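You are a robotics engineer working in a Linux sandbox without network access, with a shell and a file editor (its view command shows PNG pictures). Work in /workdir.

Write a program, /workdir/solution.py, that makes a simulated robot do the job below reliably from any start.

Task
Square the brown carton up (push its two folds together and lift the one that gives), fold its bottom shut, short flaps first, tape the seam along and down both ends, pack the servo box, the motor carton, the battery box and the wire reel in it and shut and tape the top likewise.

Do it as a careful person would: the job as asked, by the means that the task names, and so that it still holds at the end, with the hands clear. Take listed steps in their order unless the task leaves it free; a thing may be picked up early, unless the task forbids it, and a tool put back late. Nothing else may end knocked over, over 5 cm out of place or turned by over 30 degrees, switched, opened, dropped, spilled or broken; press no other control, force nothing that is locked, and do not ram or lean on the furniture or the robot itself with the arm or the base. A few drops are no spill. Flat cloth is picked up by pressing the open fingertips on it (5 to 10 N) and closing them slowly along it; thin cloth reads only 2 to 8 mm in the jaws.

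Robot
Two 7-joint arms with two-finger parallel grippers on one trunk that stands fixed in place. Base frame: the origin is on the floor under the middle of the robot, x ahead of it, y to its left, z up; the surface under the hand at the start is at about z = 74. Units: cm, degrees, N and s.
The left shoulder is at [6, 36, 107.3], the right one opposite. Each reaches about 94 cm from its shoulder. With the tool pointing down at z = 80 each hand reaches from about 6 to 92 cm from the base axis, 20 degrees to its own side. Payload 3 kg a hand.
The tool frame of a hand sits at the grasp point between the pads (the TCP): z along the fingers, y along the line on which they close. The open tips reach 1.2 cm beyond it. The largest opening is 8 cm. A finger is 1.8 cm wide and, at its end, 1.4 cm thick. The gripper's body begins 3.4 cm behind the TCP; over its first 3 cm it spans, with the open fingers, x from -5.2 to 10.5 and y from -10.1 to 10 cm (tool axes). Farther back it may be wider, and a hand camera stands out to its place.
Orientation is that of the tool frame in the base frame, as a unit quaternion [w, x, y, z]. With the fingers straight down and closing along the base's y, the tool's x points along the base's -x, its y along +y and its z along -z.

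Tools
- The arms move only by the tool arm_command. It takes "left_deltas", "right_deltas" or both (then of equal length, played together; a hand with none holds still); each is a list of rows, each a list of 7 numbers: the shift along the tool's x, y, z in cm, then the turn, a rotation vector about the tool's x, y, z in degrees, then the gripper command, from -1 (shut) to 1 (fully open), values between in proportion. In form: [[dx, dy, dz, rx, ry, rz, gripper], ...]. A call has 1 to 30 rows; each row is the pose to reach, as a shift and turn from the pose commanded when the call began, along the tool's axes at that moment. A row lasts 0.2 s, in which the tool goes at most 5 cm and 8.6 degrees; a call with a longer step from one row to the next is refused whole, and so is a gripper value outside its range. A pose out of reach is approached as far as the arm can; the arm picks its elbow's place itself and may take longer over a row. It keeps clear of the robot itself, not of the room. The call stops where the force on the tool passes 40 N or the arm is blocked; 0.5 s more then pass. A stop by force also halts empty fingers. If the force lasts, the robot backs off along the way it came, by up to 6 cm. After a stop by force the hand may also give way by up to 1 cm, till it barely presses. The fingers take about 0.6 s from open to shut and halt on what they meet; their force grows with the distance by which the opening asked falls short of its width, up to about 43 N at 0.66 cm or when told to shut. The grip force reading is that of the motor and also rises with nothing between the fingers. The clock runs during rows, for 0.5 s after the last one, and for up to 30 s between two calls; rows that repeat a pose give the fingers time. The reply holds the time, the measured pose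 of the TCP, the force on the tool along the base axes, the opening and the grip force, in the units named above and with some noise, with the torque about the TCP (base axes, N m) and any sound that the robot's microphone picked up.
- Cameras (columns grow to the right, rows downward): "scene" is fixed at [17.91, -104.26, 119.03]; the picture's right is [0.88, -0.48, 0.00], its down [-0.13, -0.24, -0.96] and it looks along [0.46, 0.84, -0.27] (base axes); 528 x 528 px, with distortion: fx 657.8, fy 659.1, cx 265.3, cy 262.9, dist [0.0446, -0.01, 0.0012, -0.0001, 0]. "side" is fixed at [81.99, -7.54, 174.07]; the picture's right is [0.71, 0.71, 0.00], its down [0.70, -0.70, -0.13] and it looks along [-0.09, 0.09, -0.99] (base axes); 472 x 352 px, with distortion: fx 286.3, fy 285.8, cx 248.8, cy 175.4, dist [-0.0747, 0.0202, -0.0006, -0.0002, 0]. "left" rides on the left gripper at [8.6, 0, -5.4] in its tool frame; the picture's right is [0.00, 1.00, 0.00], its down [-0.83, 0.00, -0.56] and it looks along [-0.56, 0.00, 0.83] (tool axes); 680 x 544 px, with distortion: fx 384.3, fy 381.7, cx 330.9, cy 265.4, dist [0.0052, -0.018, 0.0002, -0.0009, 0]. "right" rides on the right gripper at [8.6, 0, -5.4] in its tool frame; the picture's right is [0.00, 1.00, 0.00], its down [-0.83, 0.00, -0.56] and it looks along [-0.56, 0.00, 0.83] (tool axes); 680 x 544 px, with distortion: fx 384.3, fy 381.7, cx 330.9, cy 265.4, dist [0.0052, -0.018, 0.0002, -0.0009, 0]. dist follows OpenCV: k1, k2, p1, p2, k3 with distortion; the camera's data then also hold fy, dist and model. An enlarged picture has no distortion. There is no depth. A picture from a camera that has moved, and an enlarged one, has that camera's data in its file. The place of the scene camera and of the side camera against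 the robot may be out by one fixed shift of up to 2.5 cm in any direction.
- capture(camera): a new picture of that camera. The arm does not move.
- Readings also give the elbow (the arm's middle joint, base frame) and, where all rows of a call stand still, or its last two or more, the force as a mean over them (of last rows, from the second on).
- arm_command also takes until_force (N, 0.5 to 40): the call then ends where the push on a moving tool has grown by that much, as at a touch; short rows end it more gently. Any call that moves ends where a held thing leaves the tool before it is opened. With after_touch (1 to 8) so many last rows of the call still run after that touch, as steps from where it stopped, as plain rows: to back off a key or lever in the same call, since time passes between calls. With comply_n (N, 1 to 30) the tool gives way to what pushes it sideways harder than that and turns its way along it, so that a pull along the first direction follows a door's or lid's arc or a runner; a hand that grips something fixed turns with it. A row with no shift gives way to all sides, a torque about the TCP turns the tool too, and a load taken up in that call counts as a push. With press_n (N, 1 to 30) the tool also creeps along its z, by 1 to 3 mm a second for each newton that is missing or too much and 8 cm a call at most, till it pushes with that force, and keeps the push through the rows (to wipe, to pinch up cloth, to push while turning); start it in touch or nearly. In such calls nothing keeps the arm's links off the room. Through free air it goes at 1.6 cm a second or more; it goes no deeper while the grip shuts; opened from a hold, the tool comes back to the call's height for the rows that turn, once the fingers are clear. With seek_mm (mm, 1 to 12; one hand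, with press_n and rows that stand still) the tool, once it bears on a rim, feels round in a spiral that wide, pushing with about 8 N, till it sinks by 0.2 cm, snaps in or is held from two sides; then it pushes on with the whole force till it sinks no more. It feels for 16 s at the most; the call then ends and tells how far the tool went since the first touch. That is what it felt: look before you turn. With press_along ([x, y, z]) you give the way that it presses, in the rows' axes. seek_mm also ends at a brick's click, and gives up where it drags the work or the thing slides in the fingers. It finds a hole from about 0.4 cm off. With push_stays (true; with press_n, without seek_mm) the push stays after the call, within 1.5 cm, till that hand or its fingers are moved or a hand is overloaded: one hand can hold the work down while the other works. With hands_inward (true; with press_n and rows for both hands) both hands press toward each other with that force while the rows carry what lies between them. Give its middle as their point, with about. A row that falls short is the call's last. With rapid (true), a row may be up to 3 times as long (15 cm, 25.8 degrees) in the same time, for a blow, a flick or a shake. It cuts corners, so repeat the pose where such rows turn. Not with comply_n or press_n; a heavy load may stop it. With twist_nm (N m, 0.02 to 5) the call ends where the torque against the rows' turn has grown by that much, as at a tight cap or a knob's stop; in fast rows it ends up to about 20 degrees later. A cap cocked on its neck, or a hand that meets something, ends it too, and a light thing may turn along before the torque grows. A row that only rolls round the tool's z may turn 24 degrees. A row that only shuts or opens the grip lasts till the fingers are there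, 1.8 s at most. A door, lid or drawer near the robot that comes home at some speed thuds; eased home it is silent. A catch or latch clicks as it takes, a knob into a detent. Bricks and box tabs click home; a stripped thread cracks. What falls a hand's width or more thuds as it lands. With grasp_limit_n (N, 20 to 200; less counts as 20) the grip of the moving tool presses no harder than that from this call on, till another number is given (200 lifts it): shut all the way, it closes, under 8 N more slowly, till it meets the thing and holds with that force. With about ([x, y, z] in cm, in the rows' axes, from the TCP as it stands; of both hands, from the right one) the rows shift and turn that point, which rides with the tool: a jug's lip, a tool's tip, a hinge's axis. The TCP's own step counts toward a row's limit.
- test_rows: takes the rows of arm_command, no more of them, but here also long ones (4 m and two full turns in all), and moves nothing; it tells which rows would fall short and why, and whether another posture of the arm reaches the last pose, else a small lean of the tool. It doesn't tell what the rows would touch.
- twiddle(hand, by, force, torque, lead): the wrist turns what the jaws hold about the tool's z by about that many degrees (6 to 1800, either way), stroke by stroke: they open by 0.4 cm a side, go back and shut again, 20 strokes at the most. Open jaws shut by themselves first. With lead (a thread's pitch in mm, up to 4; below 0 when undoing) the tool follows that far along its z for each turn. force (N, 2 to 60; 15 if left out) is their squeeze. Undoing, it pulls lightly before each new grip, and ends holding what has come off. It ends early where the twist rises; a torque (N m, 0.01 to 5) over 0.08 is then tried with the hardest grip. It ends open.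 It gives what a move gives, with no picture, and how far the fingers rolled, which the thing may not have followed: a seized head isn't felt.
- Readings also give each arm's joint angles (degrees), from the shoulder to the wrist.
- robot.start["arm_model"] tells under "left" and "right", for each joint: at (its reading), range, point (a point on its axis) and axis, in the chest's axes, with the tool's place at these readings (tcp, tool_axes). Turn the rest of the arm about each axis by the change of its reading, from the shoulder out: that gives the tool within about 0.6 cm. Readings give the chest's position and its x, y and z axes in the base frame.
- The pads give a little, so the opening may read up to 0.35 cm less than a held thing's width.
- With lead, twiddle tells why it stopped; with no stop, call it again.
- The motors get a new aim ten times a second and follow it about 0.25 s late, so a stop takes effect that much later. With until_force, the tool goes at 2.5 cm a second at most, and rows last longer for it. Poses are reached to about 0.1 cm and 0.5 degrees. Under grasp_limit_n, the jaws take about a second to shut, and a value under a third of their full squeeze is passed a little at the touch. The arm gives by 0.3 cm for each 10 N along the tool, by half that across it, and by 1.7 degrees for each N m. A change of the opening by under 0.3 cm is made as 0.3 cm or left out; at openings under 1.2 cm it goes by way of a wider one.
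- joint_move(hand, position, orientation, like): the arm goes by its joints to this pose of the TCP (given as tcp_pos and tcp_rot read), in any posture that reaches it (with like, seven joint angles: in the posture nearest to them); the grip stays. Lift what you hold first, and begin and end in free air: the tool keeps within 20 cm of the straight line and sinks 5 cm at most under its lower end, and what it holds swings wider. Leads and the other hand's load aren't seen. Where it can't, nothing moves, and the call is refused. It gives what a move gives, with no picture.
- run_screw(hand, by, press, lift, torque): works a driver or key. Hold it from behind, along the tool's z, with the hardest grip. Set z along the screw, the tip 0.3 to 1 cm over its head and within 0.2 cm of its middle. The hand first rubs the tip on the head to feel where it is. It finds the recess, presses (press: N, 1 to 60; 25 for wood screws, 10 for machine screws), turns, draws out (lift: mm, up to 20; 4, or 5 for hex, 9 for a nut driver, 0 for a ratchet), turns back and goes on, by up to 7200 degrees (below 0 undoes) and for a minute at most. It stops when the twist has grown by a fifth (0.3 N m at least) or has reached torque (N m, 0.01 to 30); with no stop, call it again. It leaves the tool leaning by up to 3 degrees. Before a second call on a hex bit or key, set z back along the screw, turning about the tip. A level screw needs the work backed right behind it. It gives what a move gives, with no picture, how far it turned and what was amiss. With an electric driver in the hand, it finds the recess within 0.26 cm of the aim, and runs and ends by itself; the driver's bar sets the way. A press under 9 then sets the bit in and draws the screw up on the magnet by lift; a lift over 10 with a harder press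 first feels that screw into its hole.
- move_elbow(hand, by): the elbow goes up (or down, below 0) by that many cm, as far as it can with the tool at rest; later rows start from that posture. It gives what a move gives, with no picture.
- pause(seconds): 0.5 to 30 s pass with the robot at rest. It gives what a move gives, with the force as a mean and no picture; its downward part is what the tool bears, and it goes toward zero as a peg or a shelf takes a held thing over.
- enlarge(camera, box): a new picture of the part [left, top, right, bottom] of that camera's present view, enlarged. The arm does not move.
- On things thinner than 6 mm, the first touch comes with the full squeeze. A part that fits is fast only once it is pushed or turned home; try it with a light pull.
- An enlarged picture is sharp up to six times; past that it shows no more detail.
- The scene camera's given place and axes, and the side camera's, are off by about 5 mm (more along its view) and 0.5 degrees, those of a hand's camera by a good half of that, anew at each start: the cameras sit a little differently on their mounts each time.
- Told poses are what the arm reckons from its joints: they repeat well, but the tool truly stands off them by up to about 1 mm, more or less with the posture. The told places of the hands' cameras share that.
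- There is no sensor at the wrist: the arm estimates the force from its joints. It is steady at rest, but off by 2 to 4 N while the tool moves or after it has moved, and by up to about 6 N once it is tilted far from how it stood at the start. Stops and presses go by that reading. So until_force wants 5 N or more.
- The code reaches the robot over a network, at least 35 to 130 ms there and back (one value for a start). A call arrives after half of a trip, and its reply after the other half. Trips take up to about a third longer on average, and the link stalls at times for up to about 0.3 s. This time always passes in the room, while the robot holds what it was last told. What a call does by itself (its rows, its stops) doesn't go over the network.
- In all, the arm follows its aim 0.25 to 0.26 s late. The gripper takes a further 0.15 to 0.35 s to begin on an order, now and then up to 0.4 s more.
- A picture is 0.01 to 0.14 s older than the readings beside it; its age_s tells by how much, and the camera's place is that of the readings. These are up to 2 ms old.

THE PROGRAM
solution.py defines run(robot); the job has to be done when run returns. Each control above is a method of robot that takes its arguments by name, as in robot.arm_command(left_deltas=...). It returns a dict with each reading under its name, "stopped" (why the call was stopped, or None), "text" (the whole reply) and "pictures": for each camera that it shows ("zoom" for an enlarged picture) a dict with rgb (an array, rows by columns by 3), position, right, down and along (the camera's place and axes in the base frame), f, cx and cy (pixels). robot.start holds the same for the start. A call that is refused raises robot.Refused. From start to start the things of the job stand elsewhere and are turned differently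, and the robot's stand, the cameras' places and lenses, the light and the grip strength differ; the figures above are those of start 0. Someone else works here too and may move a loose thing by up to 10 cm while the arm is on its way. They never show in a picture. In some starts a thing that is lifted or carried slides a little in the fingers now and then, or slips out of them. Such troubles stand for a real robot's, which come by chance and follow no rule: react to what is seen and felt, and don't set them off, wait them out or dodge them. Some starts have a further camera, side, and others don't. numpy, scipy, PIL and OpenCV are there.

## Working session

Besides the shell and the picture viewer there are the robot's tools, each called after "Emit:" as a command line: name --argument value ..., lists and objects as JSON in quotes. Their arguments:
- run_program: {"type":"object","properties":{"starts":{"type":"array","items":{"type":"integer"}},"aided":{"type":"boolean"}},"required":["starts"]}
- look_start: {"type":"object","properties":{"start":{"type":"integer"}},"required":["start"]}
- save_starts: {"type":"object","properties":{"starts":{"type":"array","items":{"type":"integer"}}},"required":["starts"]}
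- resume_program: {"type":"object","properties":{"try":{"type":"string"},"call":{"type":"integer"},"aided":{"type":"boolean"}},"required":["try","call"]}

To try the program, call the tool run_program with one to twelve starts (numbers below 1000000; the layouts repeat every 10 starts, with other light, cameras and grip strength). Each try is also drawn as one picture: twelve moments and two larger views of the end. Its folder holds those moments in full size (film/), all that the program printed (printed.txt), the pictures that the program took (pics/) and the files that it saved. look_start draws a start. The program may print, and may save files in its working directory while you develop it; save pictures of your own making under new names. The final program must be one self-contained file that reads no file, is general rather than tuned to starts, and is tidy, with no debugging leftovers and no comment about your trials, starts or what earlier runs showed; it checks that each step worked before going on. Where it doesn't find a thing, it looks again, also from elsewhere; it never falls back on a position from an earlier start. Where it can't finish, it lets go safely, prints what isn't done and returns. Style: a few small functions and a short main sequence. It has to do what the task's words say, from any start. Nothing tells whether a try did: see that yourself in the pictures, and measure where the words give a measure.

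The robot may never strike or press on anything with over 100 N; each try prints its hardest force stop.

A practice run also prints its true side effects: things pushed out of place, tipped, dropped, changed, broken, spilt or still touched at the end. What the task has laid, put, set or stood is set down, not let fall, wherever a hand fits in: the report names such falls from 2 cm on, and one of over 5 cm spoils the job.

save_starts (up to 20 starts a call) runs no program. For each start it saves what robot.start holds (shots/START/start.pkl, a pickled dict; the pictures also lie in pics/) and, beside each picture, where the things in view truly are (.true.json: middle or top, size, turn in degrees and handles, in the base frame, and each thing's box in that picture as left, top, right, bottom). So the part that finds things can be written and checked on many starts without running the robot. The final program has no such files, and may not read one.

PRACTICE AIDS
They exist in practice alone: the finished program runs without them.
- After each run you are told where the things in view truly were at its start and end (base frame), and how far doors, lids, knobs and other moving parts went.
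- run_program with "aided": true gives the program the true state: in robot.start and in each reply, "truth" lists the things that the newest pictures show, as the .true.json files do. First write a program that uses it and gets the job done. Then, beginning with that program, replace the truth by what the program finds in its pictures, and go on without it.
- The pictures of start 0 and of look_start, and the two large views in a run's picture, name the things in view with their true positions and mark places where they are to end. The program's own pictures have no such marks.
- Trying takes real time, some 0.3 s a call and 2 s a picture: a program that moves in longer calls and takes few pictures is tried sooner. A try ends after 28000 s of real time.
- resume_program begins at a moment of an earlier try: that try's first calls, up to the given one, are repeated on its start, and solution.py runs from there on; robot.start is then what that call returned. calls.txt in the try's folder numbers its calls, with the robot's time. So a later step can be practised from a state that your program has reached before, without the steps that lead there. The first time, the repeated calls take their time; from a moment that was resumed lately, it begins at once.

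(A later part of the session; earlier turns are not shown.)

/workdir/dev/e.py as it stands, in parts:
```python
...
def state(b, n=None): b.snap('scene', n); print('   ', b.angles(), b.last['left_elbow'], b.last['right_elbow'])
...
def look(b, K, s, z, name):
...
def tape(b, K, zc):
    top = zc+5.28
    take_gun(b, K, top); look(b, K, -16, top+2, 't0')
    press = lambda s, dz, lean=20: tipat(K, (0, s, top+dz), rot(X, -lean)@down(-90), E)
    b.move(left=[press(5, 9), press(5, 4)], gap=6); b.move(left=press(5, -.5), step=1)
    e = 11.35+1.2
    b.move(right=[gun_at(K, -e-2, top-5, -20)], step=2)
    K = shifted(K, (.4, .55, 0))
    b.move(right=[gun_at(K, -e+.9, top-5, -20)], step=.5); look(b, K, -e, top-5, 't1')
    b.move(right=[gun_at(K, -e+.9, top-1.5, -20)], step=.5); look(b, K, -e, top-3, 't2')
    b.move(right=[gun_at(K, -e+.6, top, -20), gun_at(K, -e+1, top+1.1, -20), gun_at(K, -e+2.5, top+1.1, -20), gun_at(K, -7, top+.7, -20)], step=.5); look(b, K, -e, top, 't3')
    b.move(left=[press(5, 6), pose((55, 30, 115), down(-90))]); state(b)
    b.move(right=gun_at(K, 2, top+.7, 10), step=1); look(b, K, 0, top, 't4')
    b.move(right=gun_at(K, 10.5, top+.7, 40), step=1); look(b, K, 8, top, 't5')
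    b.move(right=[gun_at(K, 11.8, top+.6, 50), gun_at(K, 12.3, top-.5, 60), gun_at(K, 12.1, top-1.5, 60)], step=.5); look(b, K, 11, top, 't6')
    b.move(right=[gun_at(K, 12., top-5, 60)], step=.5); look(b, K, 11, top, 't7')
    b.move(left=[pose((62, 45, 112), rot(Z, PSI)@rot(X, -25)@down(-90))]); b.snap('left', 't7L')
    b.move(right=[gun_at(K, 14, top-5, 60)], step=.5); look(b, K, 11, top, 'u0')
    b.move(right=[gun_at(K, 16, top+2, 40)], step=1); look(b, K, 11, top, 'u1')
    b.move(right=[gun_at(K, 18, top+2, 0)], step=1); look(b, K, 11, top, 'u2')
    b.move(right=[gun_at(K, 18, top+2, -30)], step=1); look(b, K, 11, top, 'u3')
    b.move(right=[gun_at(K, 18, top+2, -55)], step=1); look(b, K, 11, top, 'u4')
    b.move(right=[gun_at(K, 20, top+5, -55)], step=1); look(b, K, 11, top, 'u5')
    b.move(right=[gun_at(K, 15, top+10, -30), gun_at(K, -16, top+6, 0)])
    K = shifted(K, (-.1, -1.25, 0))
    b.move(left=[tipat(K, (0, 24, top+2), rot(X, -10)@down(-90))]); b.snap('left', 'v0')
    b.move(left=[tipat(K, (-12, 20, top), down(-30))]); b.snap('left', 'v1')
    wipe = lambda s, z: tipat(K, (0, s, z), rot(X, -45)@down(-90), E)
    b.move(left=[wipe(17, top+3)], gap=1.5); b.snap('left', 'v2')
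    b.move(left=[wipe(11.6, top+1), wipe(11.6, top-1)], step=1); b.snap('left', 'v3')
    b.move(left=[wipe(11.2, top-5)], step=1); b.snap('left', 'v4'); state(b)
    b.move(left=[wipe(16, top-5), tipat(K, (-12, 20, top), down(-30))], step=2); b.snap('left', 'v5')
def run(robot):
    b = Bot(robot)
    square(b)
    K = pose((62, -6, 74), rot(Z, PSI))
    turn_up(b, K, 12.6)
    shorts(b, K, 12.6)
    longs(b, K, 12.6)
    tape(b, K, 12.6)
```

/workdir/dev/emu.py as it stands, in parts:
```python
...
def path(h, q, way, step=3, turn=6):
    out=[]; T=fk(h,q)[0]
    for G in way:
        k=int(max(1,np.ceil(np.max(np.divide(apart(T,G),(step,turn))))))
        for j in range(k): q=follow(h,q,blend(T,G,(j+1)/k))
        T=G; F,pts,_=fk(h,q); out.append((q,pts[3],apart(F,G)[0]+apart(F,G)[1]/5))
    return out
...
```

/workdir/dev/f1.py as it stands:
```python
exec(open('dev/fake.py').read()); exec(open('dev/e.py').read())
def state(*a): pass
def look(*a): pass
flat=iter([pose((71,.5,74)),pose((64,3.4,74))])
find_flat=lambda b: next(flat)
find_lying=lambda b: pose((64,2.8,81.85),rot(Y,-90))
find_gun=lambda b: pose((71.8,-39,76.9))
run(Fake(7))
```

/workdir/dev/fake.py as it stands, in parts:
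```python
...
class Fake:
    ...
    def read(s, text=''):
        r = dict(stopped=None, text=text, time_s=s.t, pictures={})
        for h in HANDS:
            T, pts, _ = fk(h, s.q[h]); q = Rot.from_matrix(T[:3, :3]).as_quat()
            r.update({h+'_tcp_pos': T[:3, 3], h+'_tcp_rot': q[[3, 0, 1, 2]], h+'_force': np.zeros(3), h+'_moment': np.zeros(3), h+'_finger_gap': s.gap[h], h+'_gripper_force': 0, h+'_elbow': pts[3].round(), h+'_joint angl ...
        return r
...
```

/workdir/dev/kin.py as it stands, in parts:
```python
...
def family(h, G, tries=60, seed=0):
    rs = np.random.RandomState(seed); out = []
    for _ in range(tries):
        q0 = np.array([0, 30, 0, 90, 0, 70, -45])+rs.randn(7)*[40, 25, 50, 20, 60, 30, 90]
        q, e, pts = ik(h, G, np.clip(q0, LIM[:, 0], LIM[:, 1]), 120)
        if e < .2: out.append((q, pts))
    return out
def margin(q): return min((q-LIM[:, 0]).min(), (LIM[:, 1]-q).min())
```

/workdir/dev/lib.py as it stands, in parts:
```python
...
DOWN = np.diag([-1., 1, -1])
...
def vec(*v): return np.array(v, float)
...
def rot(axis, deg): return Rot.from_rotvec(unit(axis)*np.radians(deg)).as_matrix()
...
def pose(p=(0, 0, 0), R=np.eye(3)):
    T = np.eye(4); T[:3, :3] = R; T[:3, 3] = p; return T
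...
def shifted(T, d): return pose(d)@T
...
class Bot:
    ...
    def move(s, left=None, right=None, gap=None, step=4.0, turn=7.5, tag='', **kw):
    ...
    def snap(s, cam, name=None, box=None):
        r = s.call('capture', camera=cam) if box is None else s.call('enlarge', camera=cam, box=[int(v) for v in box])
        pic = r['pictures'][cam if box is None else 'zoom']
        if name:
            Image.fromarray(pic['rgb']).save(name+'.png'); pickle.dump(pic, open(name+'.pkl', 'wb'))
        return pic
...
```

View /workdir/start0/pics/000_scene.png

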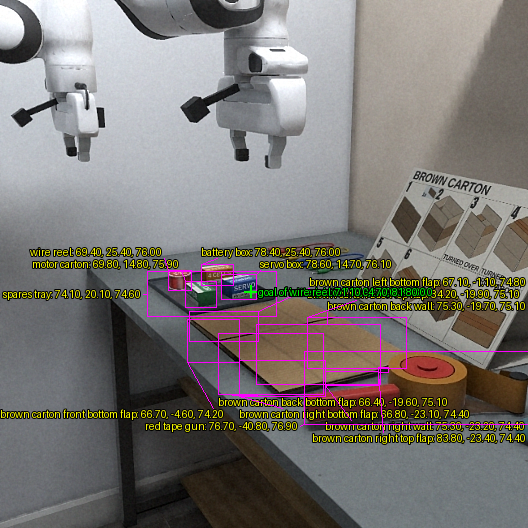

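```bash
cd /workdir; cat > dev/s1.py <<'EOF'
exec(open('/workdir/dev/emu.py').read())
def down(yaw): return rot(Z, yaw)@DOWN
def tipat(C, p, R, tip=(0, 0, 1.2)): return C@pose(vec(*p)-R@vec(*tip), R)
ROLLER = vec(14.15, -5.05, 0)
def gun_at(K, s, z, lean, HOLD):
    R = rot(X, -lean)@np.column_stack([-Z, -Y, -X])
    return tipat(K, (0, s, z), R, ROLLER)@HOLD
import itertools
for psi, yaw, tau in itertools.product((30,60,75,90,110), (0,180), (0,25)):
  for top in (17.9,):
    HOLD = pose((-3.6,-1.85,0), rot(Y,-tau)@down(yaw))
    K = pose((66,-4,74), rot(Z,psi))
    way=[gun_at(K,s,z,l,HOLD) for s,z,l in [(-12.5,top-5,-50),(-12.5,top,-40),(-8,top+1.2,-15),(8,top+1.2,20),(12.5,top,55),(12.5,top-7,65),(12.5,top-7,35)]]
    res=[]
    for q,pts in kin.family('right',way[3],14):
        a=path('right',q,way[4:]); b=path('right',q,way[2::-1])
        m=min(kin.margin(x[0]) for x in a+b)-100*max(x[2]>.3 for x in a+b)
        res.append((m,b[-1][0].round(),q.round(),a[1][0].round(),pts[3].round()))
    res.sort(key=lambda r:-r[0])
    print(psi,yaw,tau, way[0][:3,3].round(), way[5][:3,3].round())
    for r in res[:2]: print('    ',round(r[0]),*r[1:])
EOF
python3 dev/s1.py
```

```text
30 0 0 [80 -28 96] [52 20 95]
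30 0 25 [80 -28 96] [52 20 95]
     0 [-63 99 81 102 -59 12 -171] [-36 38 84 118 -125 42 -99] [14 49 54 109 -135 82 -119] [27 -41 132]
     0 [-155 -39 146 102 119 66 103] [-79 -35 112 100 164 -4 30] [-76 -87 109 69 162 -30 39] [9 -14 131]
30 180 0 [80 -28 96] [52 20 95]
30 180 25 [80 -28 96] [52 20 95]
     2 [-146 -44 135 103 124 71 -74] [-75 -38 111 102 146 -2 -128] [-78 -82 118 72 142 -31 -128] [8 -13 130]
     0 [25 39 -33 102 119 66 -77] [101 35 -67 100 164 -4 -150] [104 87 -71 69 162 -30 -142] [9 -14 131]
60 0 0 [90 -18 96] [42 10 95]
     1 [-9 63 21 62 94 54 100] [-7 1 38 132 140 50 7] [3 18 43 143 163 64 -70] [14 -32 139]
     0 [-7 62 17 62 97 56 100] [-1 1 32 132 140 50 7] [9 17 38 143 164 65 -69] [14 -32 139]
60 0 25 [90 -18 96] [42 10 95]
     -100 [-4 80 17 25 61 73 119] [3 1 36 122 130 14 22] [3 15 51 145 164 59 -88] [13 -31 139]
     -100 [-3 80 16 25 62 73 119] [5 1 34 122 130 14 22] [6 14 48 145 164 58 -87] [13 -31 139]
60 180 0 [90 -18 96] [42 10 95]
     -100 [-4 61 13 63 100 58 -79] [5 1 26 132 140 50 -173] [37 13 10 144 164 66 -209] [14 -32 139]
     -100 [-12 64 27 62 89 52 -80] [-15 1 46 132 140 50 -173] [27 14 21 143 164 66 -209] [14 -32 139]
60 180 25 [90 -18 96] [42 10 95]
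     -100 [9 69 -16 49 -89 -33 98] [3 10 23 133 -43 -33 1] [74 30 -10 149 26 -33 -62] [19 -32 137]
     -100 [-10 81 40 29 37 68 -46] [11 1 28 122 130 14 -158] [-33 -99 102 133 164 27 -134] [13 -31 139]
75 0 0 [93 -11 96] [40 3 95]
     -100 [-12 91 69 34 24 56 119] [5 1 18 134 118 64 19] [10 9 25 152 138 73 -55] [14 -33 139]
     -100 [-3 97 85 15 7 63 119] [-4 1 27 134 118 64 19] [1 10 34 152 138 72 -56] [14 -33 139]
75 0 25 [93 -11 96] [40 3 95]
     -100 [-16 85 65 38 6 74 119] [5 -4 26 130 105 34 37] [-3 1 50 154 164 54 -66] [11 -32 139]
     -100 [-12 87 66 31 5 77 119] [2 -5 29 130 105 34 37] [-7 2 55 154 164 54 -66] [10 -32 139]
75 180 0 [93 -11 96] [40 3 95]
     -100 [-18 98 89 43 1 51 -49] [-1 1 24 134 118 64 -161] [9 9 27 152 138 73 -209] [14 -33 139]
     -100 [16 97 94 6 1 79 -49] [-54 74 101 128 94 1 -185] [-78 -17 117 154 147 84 -209] [30 -56 117]
75 180 25 [93 -11 96] [40 3 95]
     -100 [17 98 71 8 0 104 -41] [6 -4 26 130 105 34 -143] [-38 -35 95 154 164 56 -209] [11 -32 139]
     -100 [1 99 160 48 90 -33 -189] [-44 73 108 124 84 -33 -168] [-26 63 68 167 -6 -33 -126] [33 -51 119]
90 0 0 [94 -4 96] [39 -4 95]
     -100 [12 98 87 6 5 86 119] [1 5 14 129 100 78 25] [4 8 16 154 109 82 -48] [17 -34 138]
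     -100 [-36 99 89 10 164 -33 -36] [-7 5 22 129 99 78 24] [-5 8 25 154 108 81 -49] [17 -34 138]
90 0 25 [94 -4 96] [39 -4 95]
     -100 [-7 89 68 42 3 98 119] [3 -4 19 130 89 53 39] [6 -6 28 162 142 63 -51] [11 -33 139]
     -100 [20 99 67 6 3 118 119] [-2 -4 24 130 89 53 39] [1 -6 33 162 142 63 -50] [11 -33 139]
90 180 0 [94 -4 96] [39 -4 95]
     -100 [154 -68 163 39 131 -33 44] [-6 5 21 129 99 78 -156] [-1 8 22 154 108 81 -209] [17 -34 138]
     -100 [147 -99 163 6 163 86 14] [-63 50 92 130 69 37 -152] [-70 92 81 158 45 2 -209] [24 -54 128]
90 180 25 [94 -4 96] [39 -4 95]
     -100 [27 98 68 9 0 127 -44] [0 -4 22 130 89 53 -141] [-32 -14 68 163 145 68 -209] [11 -33 139]
     -100 [6 94 67 6 1 104 -43] [-70 29 103 132 65 26 -134] [-133 5 164 162 141 61 -209] [18 -46 136]
110 0 0 [92 6 96] [40 -13 95]
     -100 [13 98 89 26 3 105 119] [-3 16 11 115 80 97 29] [-6 15 9 143 73 94 -43] [22 -35 135]
     -100 [40 97 92 6 3 125 119] [-8 16 17 115 79 96 29] [-12 15 15 143 73 93 -42] [23 -36 135]
110 0 25 [92 6 96] [40 -13 95]
     -100 [24 99 62 6 3 131 119] [-1 4 13 121 70 75 36] [-2 -1 10 158 96 77 -44] [16 -34 138]
     -100 [12 92 64 14 3 131 119] [-4 4 17 121 70 75 37] [-6 -1 13 158 96 77 -44] [16 -34 138]
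110 180 0 [92 6 96] [40 -13 95]
     -98 [-28 97 87 79 -2 70 -47] [-61 62 86 120 35 57 -130] [-80 75 75 149 17 46 -184] [27 -56 122]
     -98 [11 97 90 28 0 103 -48] [-57 43 77 118 53 69 -141] [-73 51 74 147 44 58 -204] [25 -51 129]
110 180 25 [92 6 96] [40 -13 95]
     -93 [5 87 62 31 1 123 -48] [-67 45 93 125 29 45 -121] [-88 77 81 166 17 11 -182] [22 -53 130]
     -100 [-13 81 62 69 0 98 -46] [-6 4 19 121 70 75 -143] [-8 -1 15 158 96 77 -209] [16 -34 138]
```

```bash
cd /workdir; cat runs/020_start7/printed.txt | cut -c1-220 | tail -45; cat runs/023_start7/printed.txt | cut -c1-220 | head -60
```

```text
#30  R[69.4 -8 104] F[2 2 0] g4.0
    bbf=-0 btf=0 bw=99 fbf=0 ftf=0 lbf=0 ltf=0 lw=81 rbf=0 rtf=0 rw=81 body [55.3, -1.9, 86.6] yaw -105.0 tilt 90 [9.59, 34.99, 139.69] [30.21, -35.21, 129.19]
#32  L[66.7 11.6 96.9] F[-1 -2 1] g8.0 R[57.2 -23.6 96.8] F[0 0 -1] g8.0
#33  L[65.4 6.5 88.6] F[-2 -4 3] g8.0 R[58.7 -18.6 88.7] F[2 4 4] g8.0
    bbf=-0 btf=0 bw=91 fbf=0 ftf=0 lbf=143 ltf=0 lw=89 rbf=152 rtf=0 rw=89 body [54.6, -3.5, 86.6] yaw -104.0 tilt 90 [28.4, 28.19, 129.71] [26.19, -47.61, 130.21]
#36  L[65.4 6.5 104.2] F[0 0 -1] g8.0 R[58.7 -18.4 104.2] F[2 1 0] g8.0
    bbf=-0 btf=0 bw=91 fbf=0 ftf=0 lbf=85 ltf=0 lw=89 rbf=91 rtf=0 rw=89 body [54.6, -3.6, 86.6] yaw -104.0 tilt 90 [23.82, 29.58, 134.01] [19.81, -47.8, 134.5]
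#38  L[52.2 -3.4 97.6] F[0 -2 1] g5.0 R[71.8 -8.6 97.6] F[0 0 1] g5.0
#39  L[58.9 -5.2 93.4] F[-1 1 10] g5.0 off 0.5,0 R[65 -6.8 93.3] F[3 -1 6] g5.0 off 0.3,0
    bbf=90 btf=1 bw=91 fbf=90 ftf=1 lbf=90 ltf=0 lw=89 rbf=91 rtf=0 rw=89 body [55.0, -3.5, 86.6] yaw -105.0 tilt 90 [21.8, 23.39, 133.01] [34.9, -38.51, 122.31]
#42  L[52.1 -3.3 104.7] F[0 0 -1] g5.0 R[71.9 -8.6 104.6] F[1 0 1] g5.0
    bbf=53 btf=1 bw=91 fbf=53 ftf=1 lbf=88 ltf=0 lw=89 rbf=91 rtf=0 rw=89 body [55.0, -3.4, 86.6] yaw -105.0 tilt 90 [13.9, 29.58, 138.31] [34.1, -35.31, 123.9]
#44  L[57.2 16 106.8] F[-1 -1 1] g5.0 R[66.8 -27.9 106.7] F[1 1 1] g5.0
#45  R[62 -36 118] F[1 0 -1] g6.0
[[1 -0.01 0 71.74]
 [0.01 1 0 -38.96]
 [0 0 1 76.9]
 [0 0 0 1]]
#47  R[68.2 -40.8 82.9] F[2 0 0] g6.0
#48  R[68.2 -40.8 76.9] F[1 1 1] g6.0
#49  R[68.2 -40.9 76.9] F[1 1 1] g2.2
#50  R[66.2 -40.8 88.9] F[1 0 -4] g2.2
#51  R[57 -24.5 112.6] F[2 -1 1] g2.2
    bbf=53 btf=1 bw=91 fbf=53 ftf=1 lbf=88 ltf=0 lw=89 rbf=91 rtf=0 rw=89 body [55.0, -3.4, 86.6] yaw -105.0 tilt 90 [9.4, 34.4, 139.7] [0.3, -22.39, 136.4]
      M [0.08 0.26 0.11] F [2.15 -0.67 1.4] [-39.1, -32.0, 57.5, 146.5, -130.4, 34.6, -14.3]
      gun lean -1 roller [0.11 -15.6 20.74]
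#55  L[63.2 -1.6 97.4] F[-1 0 1] g6.0
#56  L[63.3 -1.6 93.4] F[-1 1 11] g5.9 off 0.6,0
#57  R[55.9 -28.8 102.5] F[1 -2 3] g2.2
#58  R[56.6 -26.4 102.4] F[2 -2 -1] g2.2
    bbf=90 btf=1 bw=91 fbf=90 ftf=1 lbf=90 ltf=0 lw=89 rbf=91 rtf=0 rw=89 body [55.1, -3.4, 86.6] yaw -105.0 tilt 90 [26.99, 26.5, 130.4] [9.01, -28.61, 139.0]
      M [-0.24 -0.01 0.35] F [2.11 -1.71 -1.1] [-42.4, -11.2, 65.1, 153.2, -136.2, 59.3, 6.3]
      gun lean -20 roller [0.07 -11.99 12.68]
#62  R[56.5 -26.4 106] F[2 -3 -1] g2.2
    bbf=90 btf=1 bw=91 fbf=90 ftf=1 lbf=90 ltf=0 lw=89 rbf=91 rtf=0 rw=89 body [55.1, -3.4, 86.6] yaw -105.0 tilt 90 [26.99, 26.5, 130.4] [5.01, -26.11, 138.41]
      M [-0.19 0.22 -0.01] F [2.42 -2.46 -0.6] [-38.5, -20.2, 59.8, 152.0, -134.7, 49.7, 7.3]
      gun lean -20 roller [-0.05 -11.83 16.25]
#66  R[58.2 -20.3 110.6] F[3 -2 7] g2.2 heard: rip
    bbf=90 btf=1 bw=91 fbf=90 ftf=2 lbf=90 ltf=0 lw=89 rbf=91 rtf=0 rw=89 body [55.0, -3.4, 86.6] yaw -105.0 tilt 90 [26.99, 26.5, 130.4] [3.5, -24.2, 137.67]
      M [0.38 0.16 0.25] F [3.52 -1.54 7.2] [-39.8, -23.7, 64.4, 143.9, -124.2, 43.0, -15.4]
      gun lean -6 roller [0.08 -9.64 19.05]
#70  R[59.4 -16 110.9] F[1 -4 15] g2.2 off 1.2,2 right hand out of reach, approached as far as the arm can: row 7 (row 7: the arm would meet the other arm; short by 0.4 cm and 0.0 degrees) heard: rip
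    bbf=90 btf=1 bw=91 fbf=90 ftf=2 lbf=90 ltf=0 lw=89 rbf=91 rtf=0 rw=89 body [55.0, -3.4, 86.6] yaw -105.0 tilt 90 [26.99, 26.5, 130.4] [5.81, -24.61, 137.9]
      M [0.51 0.3 0.24] F [1.7 -3.27 15.4] [-44.8, -19.2, 73.7, 139.0, -118.2, 47.6, -25.4]
      gun lean -3 roller [0.18 -6.12 19.12]
      gun lean -56 roller [-0.06 20.15 23.16]
#114  R[57.4 -24 115.7] F[2 -1 -1] g2.2
#115  L[68.6 16.6 95.2] F[0 1 1] g6.0
#117  L[55.9 15.7 93] F[0 0 0] g6.0
#119  L[66.8 10 96.4] F[-2 1 -1] g1.5
#121  L[65.5 4.8 92.5] F[-1 1 3] g1.5
#123  L[66 4.8 92.2] F[-2 1 -2] g1.5 off 3.9,1 stopped in row 5 (left hand): the force on the tool passed its limit at 50 N (the readings are from after the stop); the commanded pose is now the measured one
    bbf=90 btf=1 bw=90 fbf=90 ftf=-1 lbf=90 ltf=0 lw=90 rbf=91 rtf=0 rw=90 body [54.9, -4.9, 86.6] yaw -105.0 tilt 90 [29.38, 29.8, 129.19] [12.01, -54.59, 133.4]
#126  L[55.9 15.8 93.1] F[0 -1 1] g1.5
```

```bash
cd /workdir; python3 - <<'EOF'
s=open('dev/e.py').read()
i=s.index("    b.move(right=[gun_at(K, -e-2, top-5, -20)], step=2)\n"); j=s.index("def run(robot)")
s=s[:i]+'''    K = shifted(K, (.4, .55, 0))
    b.move(right=[gun_at(K, -e-2, top-2, -30), gun_at(K, -e-2, top-6, -40)], step=2)
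    b.move(right=[gun_at(K, -e+.7, top-6, -40)], step=.5); look(b, K, -e, top-5, 't1')
    b.move(right=[gun_at(K, -e+.7, top-1.5, -40)], step=.5); look(b, K, -e, top-3, 't2')
    b.move(right=[gun_at(K, -e+.4, top, -40), gun_at(K, -e+.9, top+1.1, -35), gun_at(K, -e+2.5, top+.9, -30), gun_at(K, -7, top+.8, -22)], step=.5); look(b, K, -e, top, 't3')
    b.move(left=[press(5, 6), pose((60, 32, 120), down(-90))]); state(b)
    b.move(right=[gun_at(K, 0, top+.8, 15), gun_at(K, 9, top+.8, 50)], step=1); look(b, K, 0, top, 't4')
    hold = lambda s, dz, lean=0: tipat(K, (0, s, top+dz), rot(X, -lean)@down(-90), (0, 0, 1.2))
    b.move(left=[hold(20, 36), hold(-3, 34)]); state(b, 'c1')
    b.move(left=[hold(-3, 4)]); b.move(left=[hold(-3, -.6)], step=1); state(b, 'c2')
    b.move(right=[gun_at(K, 11, top+.9, 55), gun_at(K, 11.9, top+.6, 60), gun_at(K, 12.2, top-.3, 65), gun_at(K, 11.9, top-1.5, 65)], step=.5); look(b, K, 11, top, 't6')
    b.move(right=[gun_at(K, 11.9, top-7, 65)], step=.5); look(b, K, 11, top, 't7')
    for lean in (55, 47, 42, 37, 32):
        b.move(right=[gun_at(K, 11.9, top-7, lean)], step=.5, turn=3); look(b, K, 11, top, f'u{lean}')
    b.move(right=[gun_at(K, 16, top-7, 40)], step=.5); look(b, K, 11, top, 'v0')
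    b.move(left=[hold(-3, 34), hold(20, 36), pose((60, 35, 120), down(-90))]); state(b)
    b.move(right=[gun_at(K, 16, top+5, 20), gun_at(K, -16, top+6, 0)])
    b.move(left=[tipat(K, (0, 24, top+2), rot(X, -10)@down(-90))]); b.snap('left', 'v1')
    b.move(left=[tipat(K, (-12, 20, top), down(-30))]); b.snap('left', 'v2')
'''+s[j:]
open('dev/e.py','w').write(s)
EOF
python3 dev/f1.py | cut -c1-230 | tail -32
```

```text
#39  L[63.2 -1.6 92.8] F[0 0 0] g6.0 lq[3 34 30 100 4 45 -79] e[29 30 129] 
#40  R[55.1 -32.8 97.4] F[0 0 0] g0.0 rq[-43 -1 57 159 -150 71 30] e[14 -34 139] 
#41  R[55.8 -30.2 97.4] F[0 0 0] g0.0 rq[-42 2 59 157 -146 73 27] e[15 -34 139] 
#42  R[55.8 -30.2 101.9] F[0 0 0] g0.0 rq[-40 -12 58 156 -142 59 31] e[9 -29 139] 
#43  R[58.1 -21.4 107.9] F[0 0 0] g0.0 rq[-39 -18 65 146 -127 50 2] e[6 -26 138] 
#44  L[60 32 119.9] F[0 0 0] g6.0 lq[-17 -4 21 104 1 80 -87] e[12 35 139] 
#45  R[65.5 6.2 108.4] F[0 0 0] g0.0 rq[0 40 58 106 -130 91 -91] e[30 -29 129] 
#46  R[67.7 14.5 106.5] F[0 0 0] g0.0 rq[15 52 51 86 -133 91 -113] e[31 -22 123] 
LOST? lq[39 55 9 15 -9 123 -66] e[29 16 118] MISS13.5 STRAIGHT

#47  L[58.2 -7.6 116.8] F[0 0 0] g6.0 off 10.9,13 lq[39 55 9 15 -9 123 -66] e[29 16 118] MISS13.5 STRAIGHT 
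LOST? lq[40 99 4 6 -4 140 -69] e[29 16 94] LIMIT[38 69 5 6 -4 108 -66] MISS56.9 STRAIGHT

#48  L[47.4 1.1 75.5] F[0 0 0] g6.0 off 27.5,65 lq[40 99 4 6 -4 140 -69] e[29 16 94] LIMIT[38 69 5 6 -4 108 -66] MISS56.9 STRAIGHT 
LOST? lq[38 99 0 6 -13 172 -74] e[30 18 94] LIMIT[40 99 4 6 -4 144 -69] MISS80.8 STRAIGHT

#49  L[45.1 8.8 86.5] F[0 0 0] g6.0 off 24.5,98 lq[38 99 0 6 -13 172 -74] e[30 18 94] LIMIT[40 99 4 6 -4 144 -69] MISS80.8 STRAIGHT 
#50  R[69.2 20.4 100.8] F[0 0 0] g0.0 rq[28 66 46 65 -136 88 -131] e[31 -16 115] 
#51  R[69.2 20.4 95.3] F[0 0 0] g0.0 rq[30 71 44 62 -138 88 -128] e[31 -15 112] 
#52  R[68.7 18.4 97.7] F[0 0 0] g0.0 rq[25 66 46 72 -138 91 -117] e[32 -18 115] 
#53  R[68.2 16.6 99.3] F[0 0 0] g0.0 rq[21 62 48 79 -138 92 -108] e[32 -20 117] 
#54  R[67.9 15.3 100.2] F[0 0 0] g0.0 rq[18 59 50 83 -137 93 -102] e[33 -21 119] 
#55  R[67.5 14 101] F[0 0 0] g0.0 rq[15 57 51 87 -137 93 -97] e[33 -22 120] 
#56  R[67.2 12.6 101.6] F[0 0 0] g0.0 rq[12 55 52 91 -137 94 -91] e[33 -23 121] 
#57  R[68.8 18.8 100.5] F[0 0 0] g0.0 rq[23 65 49 72 -139 91 -105] e[32 -18 116] 
LOST? lq[22 99 -38 28 -138 122 -198] e[36 29 96] LIMIT[76 43 -34 132 -135 137 -209] MISS33.8 STRAIGHT

#58  L[79.6 20.5 102.6] F[0 0 0] g6.0 off 30.0,179 lq[22 99 -38 28 -138 122 -198] e[36 29 96] LIMIT[76 43 -34 132 -135 137 -209] MISS33.8 STRAIGHT 
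#59  R[57.5 -23.9 115.6] F[0 0 0] g0.0 rq[-95 40 122 152 -139 75 -58] e[11 -53 134] ELBOW53 
LOST? lq[52 99 -122 153 -164 154 -121] e[31 15 107] LIMIT[63 80 -62 113 -164 106 -173] MISS66.7

#60  L[47.4 35.9 129.1] F[0 0 0] g6.0 off 44.0,86 lq[52 99 -122 153 -164 154 -121] e[31 15 107] LIMIT[63 80 -62 113 -164 106 -173] MISS66.7 Traceback (most recent call last):
  File "/workdir/dev/f1.py", line 8, in <module>
    run(Fake(7))
    ~~~^^^^^^^^^
  File "<string>", line 147, in run
  File "<string>", line 138, in tape
  File "/workdir/dev/lib.py", line 87, in snap
    Image.fromarray(pic['rgb']).save(name+'.png'); pickle.dump(pic, open(name+'.pkl', 'wb'))
                    ~~~^^^^^^^
TypeError: 'NoneType' object is not subscriptable
```

```bash
cd /workdir; cat > dev/s1.py <<'EOF'
exec(open('/workdir/dev/emu.py').read())
def down(yaw): return rot(Z, yaw)@DOWN
def tipat(C, p, R, tip=(0, 0, 1.2)): return C@pose(vec(*p)-R@vec(*tip), R)
ROLLER = vec(14.15, -5.05, 0)
def gun_at(K, s, z, lean, HOLD):
    R = rot(X, -lean)@np.column_stack([-Z, -Y, -X])
    return tipat(K, (0, s, z), R, ROLLER)@HOLD
import itertools
from multiprocessing import Pool
def job(a):
    psi,tau,kx,ky,top=a
    HOLD = pose((-3.6,-1.85,0), rot(Y,-tau)@down(0))
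    K = pose((kx,ky,74), rot(Z,psi))
    way=[gun_at(K,s,z,l,HOLD) for s,z,l in [(-14,top-5.5,-22),(-12.5,top,-22),(-8,top+1.2,-10),(4,top+1.2,20),(12.5,top,55),(12.5,top-7,60),(14.5,top-7,35)]]
    res=[]
    for q,pts in kin.family('right',way[3],10):
        if q[1]<-25: continue
        a=path('right',q,way[4:]); b=path('right',q,way[2::-1])
        m=min(min(kin.margin(x[0]), x[0][3]-25) for x in a+b)-100*max(x[2]>.3 for x in a+b)
        res.append((m,b[-1][0].round(),q.round(),a[1][0].round(),pts[3].round()))
    res.sort(key=lambda r:-r[0])
    return f"{psi} tau{tau} K{kx},{ky} top{top} {way[0][:3,3].round()} "+(' '.join(str(v) for v in (round(res[0][0]),*res[0][1:])) if res else '-')
if __name__=='__main__':
    for r in Pool(2).imap(job, list(itertools.product((55,70,85),(0,20),(62,66),(-3,-12),(17.9,10.6)))): print(r)
EOF
time python3 dev/s1.py
```

```text
55 tau0 K62,-3 top17.9 [81 -17 102] -100 [-8 37 17 96 114 55 59] [4 0 28 133 148 48 3] [8 17 44 143 164 65 -70] [13 -32 139]
55 tau0 K62,-3 top10.6 [81 -17 94] -100 [-6 45 13 94 116 59 54] [7 8 24 135 150 55 -5] [-6 42 52 140 164 70 -88] [18 -31 137]
55 tau0 K62,-12 top17.9 [81 -26 102] -100 [-9 36 8 97 110 64 63] [2 -8 19 142 137 55 11] [11 4 33 156 164 69 -58] [9 -33 140]
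55 tau0 K62,-12 top10.6 [81 -26 94] -100 [-10 44 8 95 111 66 58] [1 2 19 143 139 62 1] [8 22 32 153 164 79 -69] [15 -33 139]
55 tau0 K66,-3 top17.9 [85 -17 102] -100 [-6 44 16 85 111 53 64] [5 5 25 126 144 46 4] [8 20 40 138 164 62 -68] [16 -32 138]
55 tau0 K66,-3 top10.6 [85 -17 94] -100 [-4 51 12 82 113 56 59] [8 13 22 128 146 53 -4] [2 37 43 135 164 68 -79] [20 -31 136]
55 tau0 K66,-12 top17.9 [85 -26 102] 1 [-14 43 16 86 104 59 67] [-7 -1 27 135 134 54 12] [1 9 39 150 163 67 -59] [13 -33 139]
55 tau0 K66,-12 top10.6 [85 -26 94] 2 [-14 51 16 84 105 60 61] [-8 8 27 136 136 59 2] [6 24 31 147 159 75 -67] [18 -34 138]
55 tau20 K62,-3 top17.9 [81 -17 102] -100 [-13 38 26 91 82 42 82] [-2 0 39 124 145 17 9] [-16 29 73 146 164 64 -99] [12 -31 139]
55 tau20 K62,-3 top10.6 [81 -17 94] -100 [-12 44 24 90 86 42 74] [4 7 32 126 155 24 -6] [21 24 37 144 164 68 -82] [16 -31 138]
55 tau20 K62,-12 top17.9 [81 -26 102] -100 [-12 35 13 92 83 54 82] [0 -10 28 136 130 28 24] [-24 -99 105 147 164 33 50] [7 -32 140]
55 tau20 K62,-12 top10.6 [81 -26 94] -100 [-13 42 15 91 85 53 75] [-2 -2 29 138 140 32 8] [-4 21 52 155 164 71 -81] [12 -32 139]
55 tau20 K66,-3 top17.9 [85 -17 102] -100 [-10 44 23 80 77 43 88] [3 6 34 117 140 16 10] [30 13 24 139 164 53 -78] [16 -31 138]
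55 tau20 K66,-3 top10.6 [85 -17 94] -100 [-8 51 21 78 81 44 81] [7 12 28 120 150 23 -3] [35 23 20 138 164 63 -76] [19 -31 137]
55 tau20 K66,-12 top17.9 [85 -26 102] -100 [-11 42 13 81 79 54 87] [0 -4 26 129 126 26 24] [-42 -49 98 146 164 43 -18] [11 -32 139]
55 tau20 K66,-12 top10.6 [85 -26 94] -100 [-11 49 13 79 81 53 81] [0 4 25 131 136 31 9] [7 19 38 149 164 66 -76] [16 -32 138]
70 tau0 K62,-3 top17.9 [84 -11 102] 12 [-6 50 20 77 95 60 72] [-5 0 30 134 125 59 16] [2 7 43 154 152 69 -54] [13 -32 139]
70 tau0 K62,-3 top10.6 [84 -11 94] 13 [-4 57 17 74 97 62 68] [-4 10 28 135 127 62 6] [8 23 32 150 148 75 -65] [19 -33 137]
70 tau0 K62,-12 top17.9 [84 -20 102] 9 [-4 47 4 79 99 73 74] [2 -5 11 141 116 68 19] [9 -2 24 164 141 77 -48] [11 -34 139]
70 tau0 K62,-12 top10.6 [84 -20 94] 10 [-5 55 5 76 99 73 69] [0 4 13 141 117 72 10] [8 16 20 160 137 83 -61] [16 -34 138]
70 tau0 K66,-3 top17.9 [88 -11 102] 17 [-2 58 17 62 92 60 79] [-3 6 28 127 122 58 17] [4 11 36 148 147 67 -53] [17 -33 138]
70 tau0 K66,-3 top10.6 [88 -11 94] 18 [-1 66 15 58 93 62 75] [-3 15 27 128 123 60 7] [8 25 30 145 144 72 -62] [21 -33 136]
70 tau0 K66,-12 top17.9 [88 -20 102] 15 [-3 56 5 65 97 72 80] [1 1 11 134 114 68 20] [7 2 21 158 136 75 -47] [15 -34 139]
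70 tau0 K66,-12 top10.6 [88 -20 94] 17 [-8 64 12 60 91 69 76] [-10 10 22 134 115 69 11] [-2 20 26 154 132 78 -60] [20 -35 137]
70 tau20 K62,-3 top17.9 [84 -11 102] -100 [-2 49 15 70 72 59 92] [5 -4 27 131 116 34 29] [-19 0 73 153 164 53 -62] [11 -32 139]
70 tau20 K62,-3 top10.6 [84 -11 94] -100 [0 55 13 68 75 59 86] [6 4 26 132 125 36 15] [11 17 39 152 164 65 -72] [15 -31 138]
70 tau20 K62,-12 top17.9 [84 -20 102] -100 [-5 47 7 72 74 68 89] [3 -11 17 139 108 44 33] [5 -13 42 165 164 57 -49] [7 -33 140]
70 tau20 K62,-12 top10.6 [84 -20 94] -100 [-5 54 8 70 75 67 84] [1 -3 19 140 115 46 20] [6 8 35 163 164 69 -64] [12 -33 139]
70 tau20 K66,-3 top17.9 [88 -11 102] -100 [1 60 13 51 67 62 100] [5 2 26 124 112 33 31] [5 5 44 148 164 51 -63] [14 -32 139]
70 tau20 K66,-3 top10.6 [88 -11 94] -100 [2 67 10 48 71 62 95] [6 9 24 125 120 35 17] [14 19 33 147 164 62 -70] [18 -31 137]
70 tau20 K66,-12 top17.9 [88 -20 102] 0 [-4 58 7 53 70 70 97] [2 -5 17 132 105 43 33] [4 -7 36 159 164 56 -51] [11 -33 139]
70 tau20 K66,-12 top10.6 [88 -20 94] 1 [-6 65 11 51 68 68 92] [-4 3 23 133 112 44 21] [2 12 33 158 163 66 -64] [16 -33 138]
85 tau0 K62,-3 top17.9 [86 -5 102] 15 [28 72 -44 51 134 92 93] [84 8 -67 131 111 80 25] [93 4 -62 159 125 82 -43] [14 -29 138]
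85 tau0 K62,-3 top10.6 [86 -5 94] 16 [4 75 14 42 84 73 85] [-5 13 24 131 106 72 14] [0 20 27 154 119 78 -57] [21 -34 136]
85 tau0 K62,-12 top17.9 [86 -14 102] 8 [0 62 4 54 90 83 86] [-1 1 7 135 98 82 24] [2 -2 11 165 107 85 -43] [14 -35 139]
85 tau0 K62,-12 top10.6 [86 -14 94] 11 [19 76 -41 51 130 98 87] [68 20 -65 136 109 99 18] [76 30 -58 162 120 112 -47] [18 -26 136]
85 tau0 K66,-3 top17.9 [90 -5 102] -97 [-18 93 87 49 2 54 107] [-5 10 23 123 103 71 24] [-1 7 28 153 119 77 -43] [19 -34 137]
85 tau0 K66,-3 top10.6 [90 -5 94] -100 [-6 99 88 26 2 65 102] [-3 18 21 123 103 72 16] [1 22 23 148 117 77 -54] [23 -34 135]
85 tau0 K66,-12 top17.9 [90 -14 102] -100 [29 86 -75 52 164 106 103] [83 52 -90 131 133 123 41] [106 61 -82 164 147 133 -13] [17 -12 127]
85 tau0 K66,-12 top10.6 [90 -14 94] -100 [14 95 -72 28 164 93 101] [55 23 -53 128 109 98 20] [63 28 -49 155 116 106 -46] [21 -26 134]
85 tau20 K62,-3 top17.9 [86 -5 102] -95 [-4 79 54 30 19 72 112] [-12 -4 36 131 98 52 35] [-9 -13 54 163 152 63 -40] [11 -32 139]
85 tau20 K62,-3 top10.6 [86 -5 94] -87 [-10 81 57 42 16 64 106] [0 5 25 132 103 50 24] [5 10 33 160 149 67 -60] [16 -33 138]
85 tau20 K62,-12 top17.9 [86 -14 102] 1 [0 71 6 31 66 86 102] [2 -8 10 136 90 61 34] [7 -18 21 173 134 67 -40] [10 -34 140]
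85 tau20 K62,-12 top10.6 [86 -14 94] 1 [-5 82 30 26 42 81 102] [-15 0 28 138 95 60 24] [-13 5 35 168 133 73 -57] [14 -34 139]
85 tau20 K66,-3 top17.9 [90 -5 102] -115 [14 92 68 10 1 98 116] [-20 4 44 124 93 49 36] [-19 -6 57 158 145 61 -43] [16 -33 138]
85 tau20 K66,-3 top10.6 [90 -5 94] -117 [3 93 68 12 2 80 111] [4 10 19 125 99 50 26] [9 13 25 154 144 66 -58] [19 -32 137]
85 tau20 K66,-12 top17.9 [90 -14 102] -105 [-31 77 71 64 2 62 113] [-23 -2 34 129 89 61 35] [-18 -14 42 167 131 70 -37] [13 -34 139]
85 tau20 K66,-12 top10.6 [90 -14 94] -108 [-5 92 69 17 1 86 109] [-6 6 18 131 92 59 26] [-3 8 23 162 130 71 -55] [17 -35 138]
real	0m24.527s
user	0m48.187s
sys	0m0.089s
```

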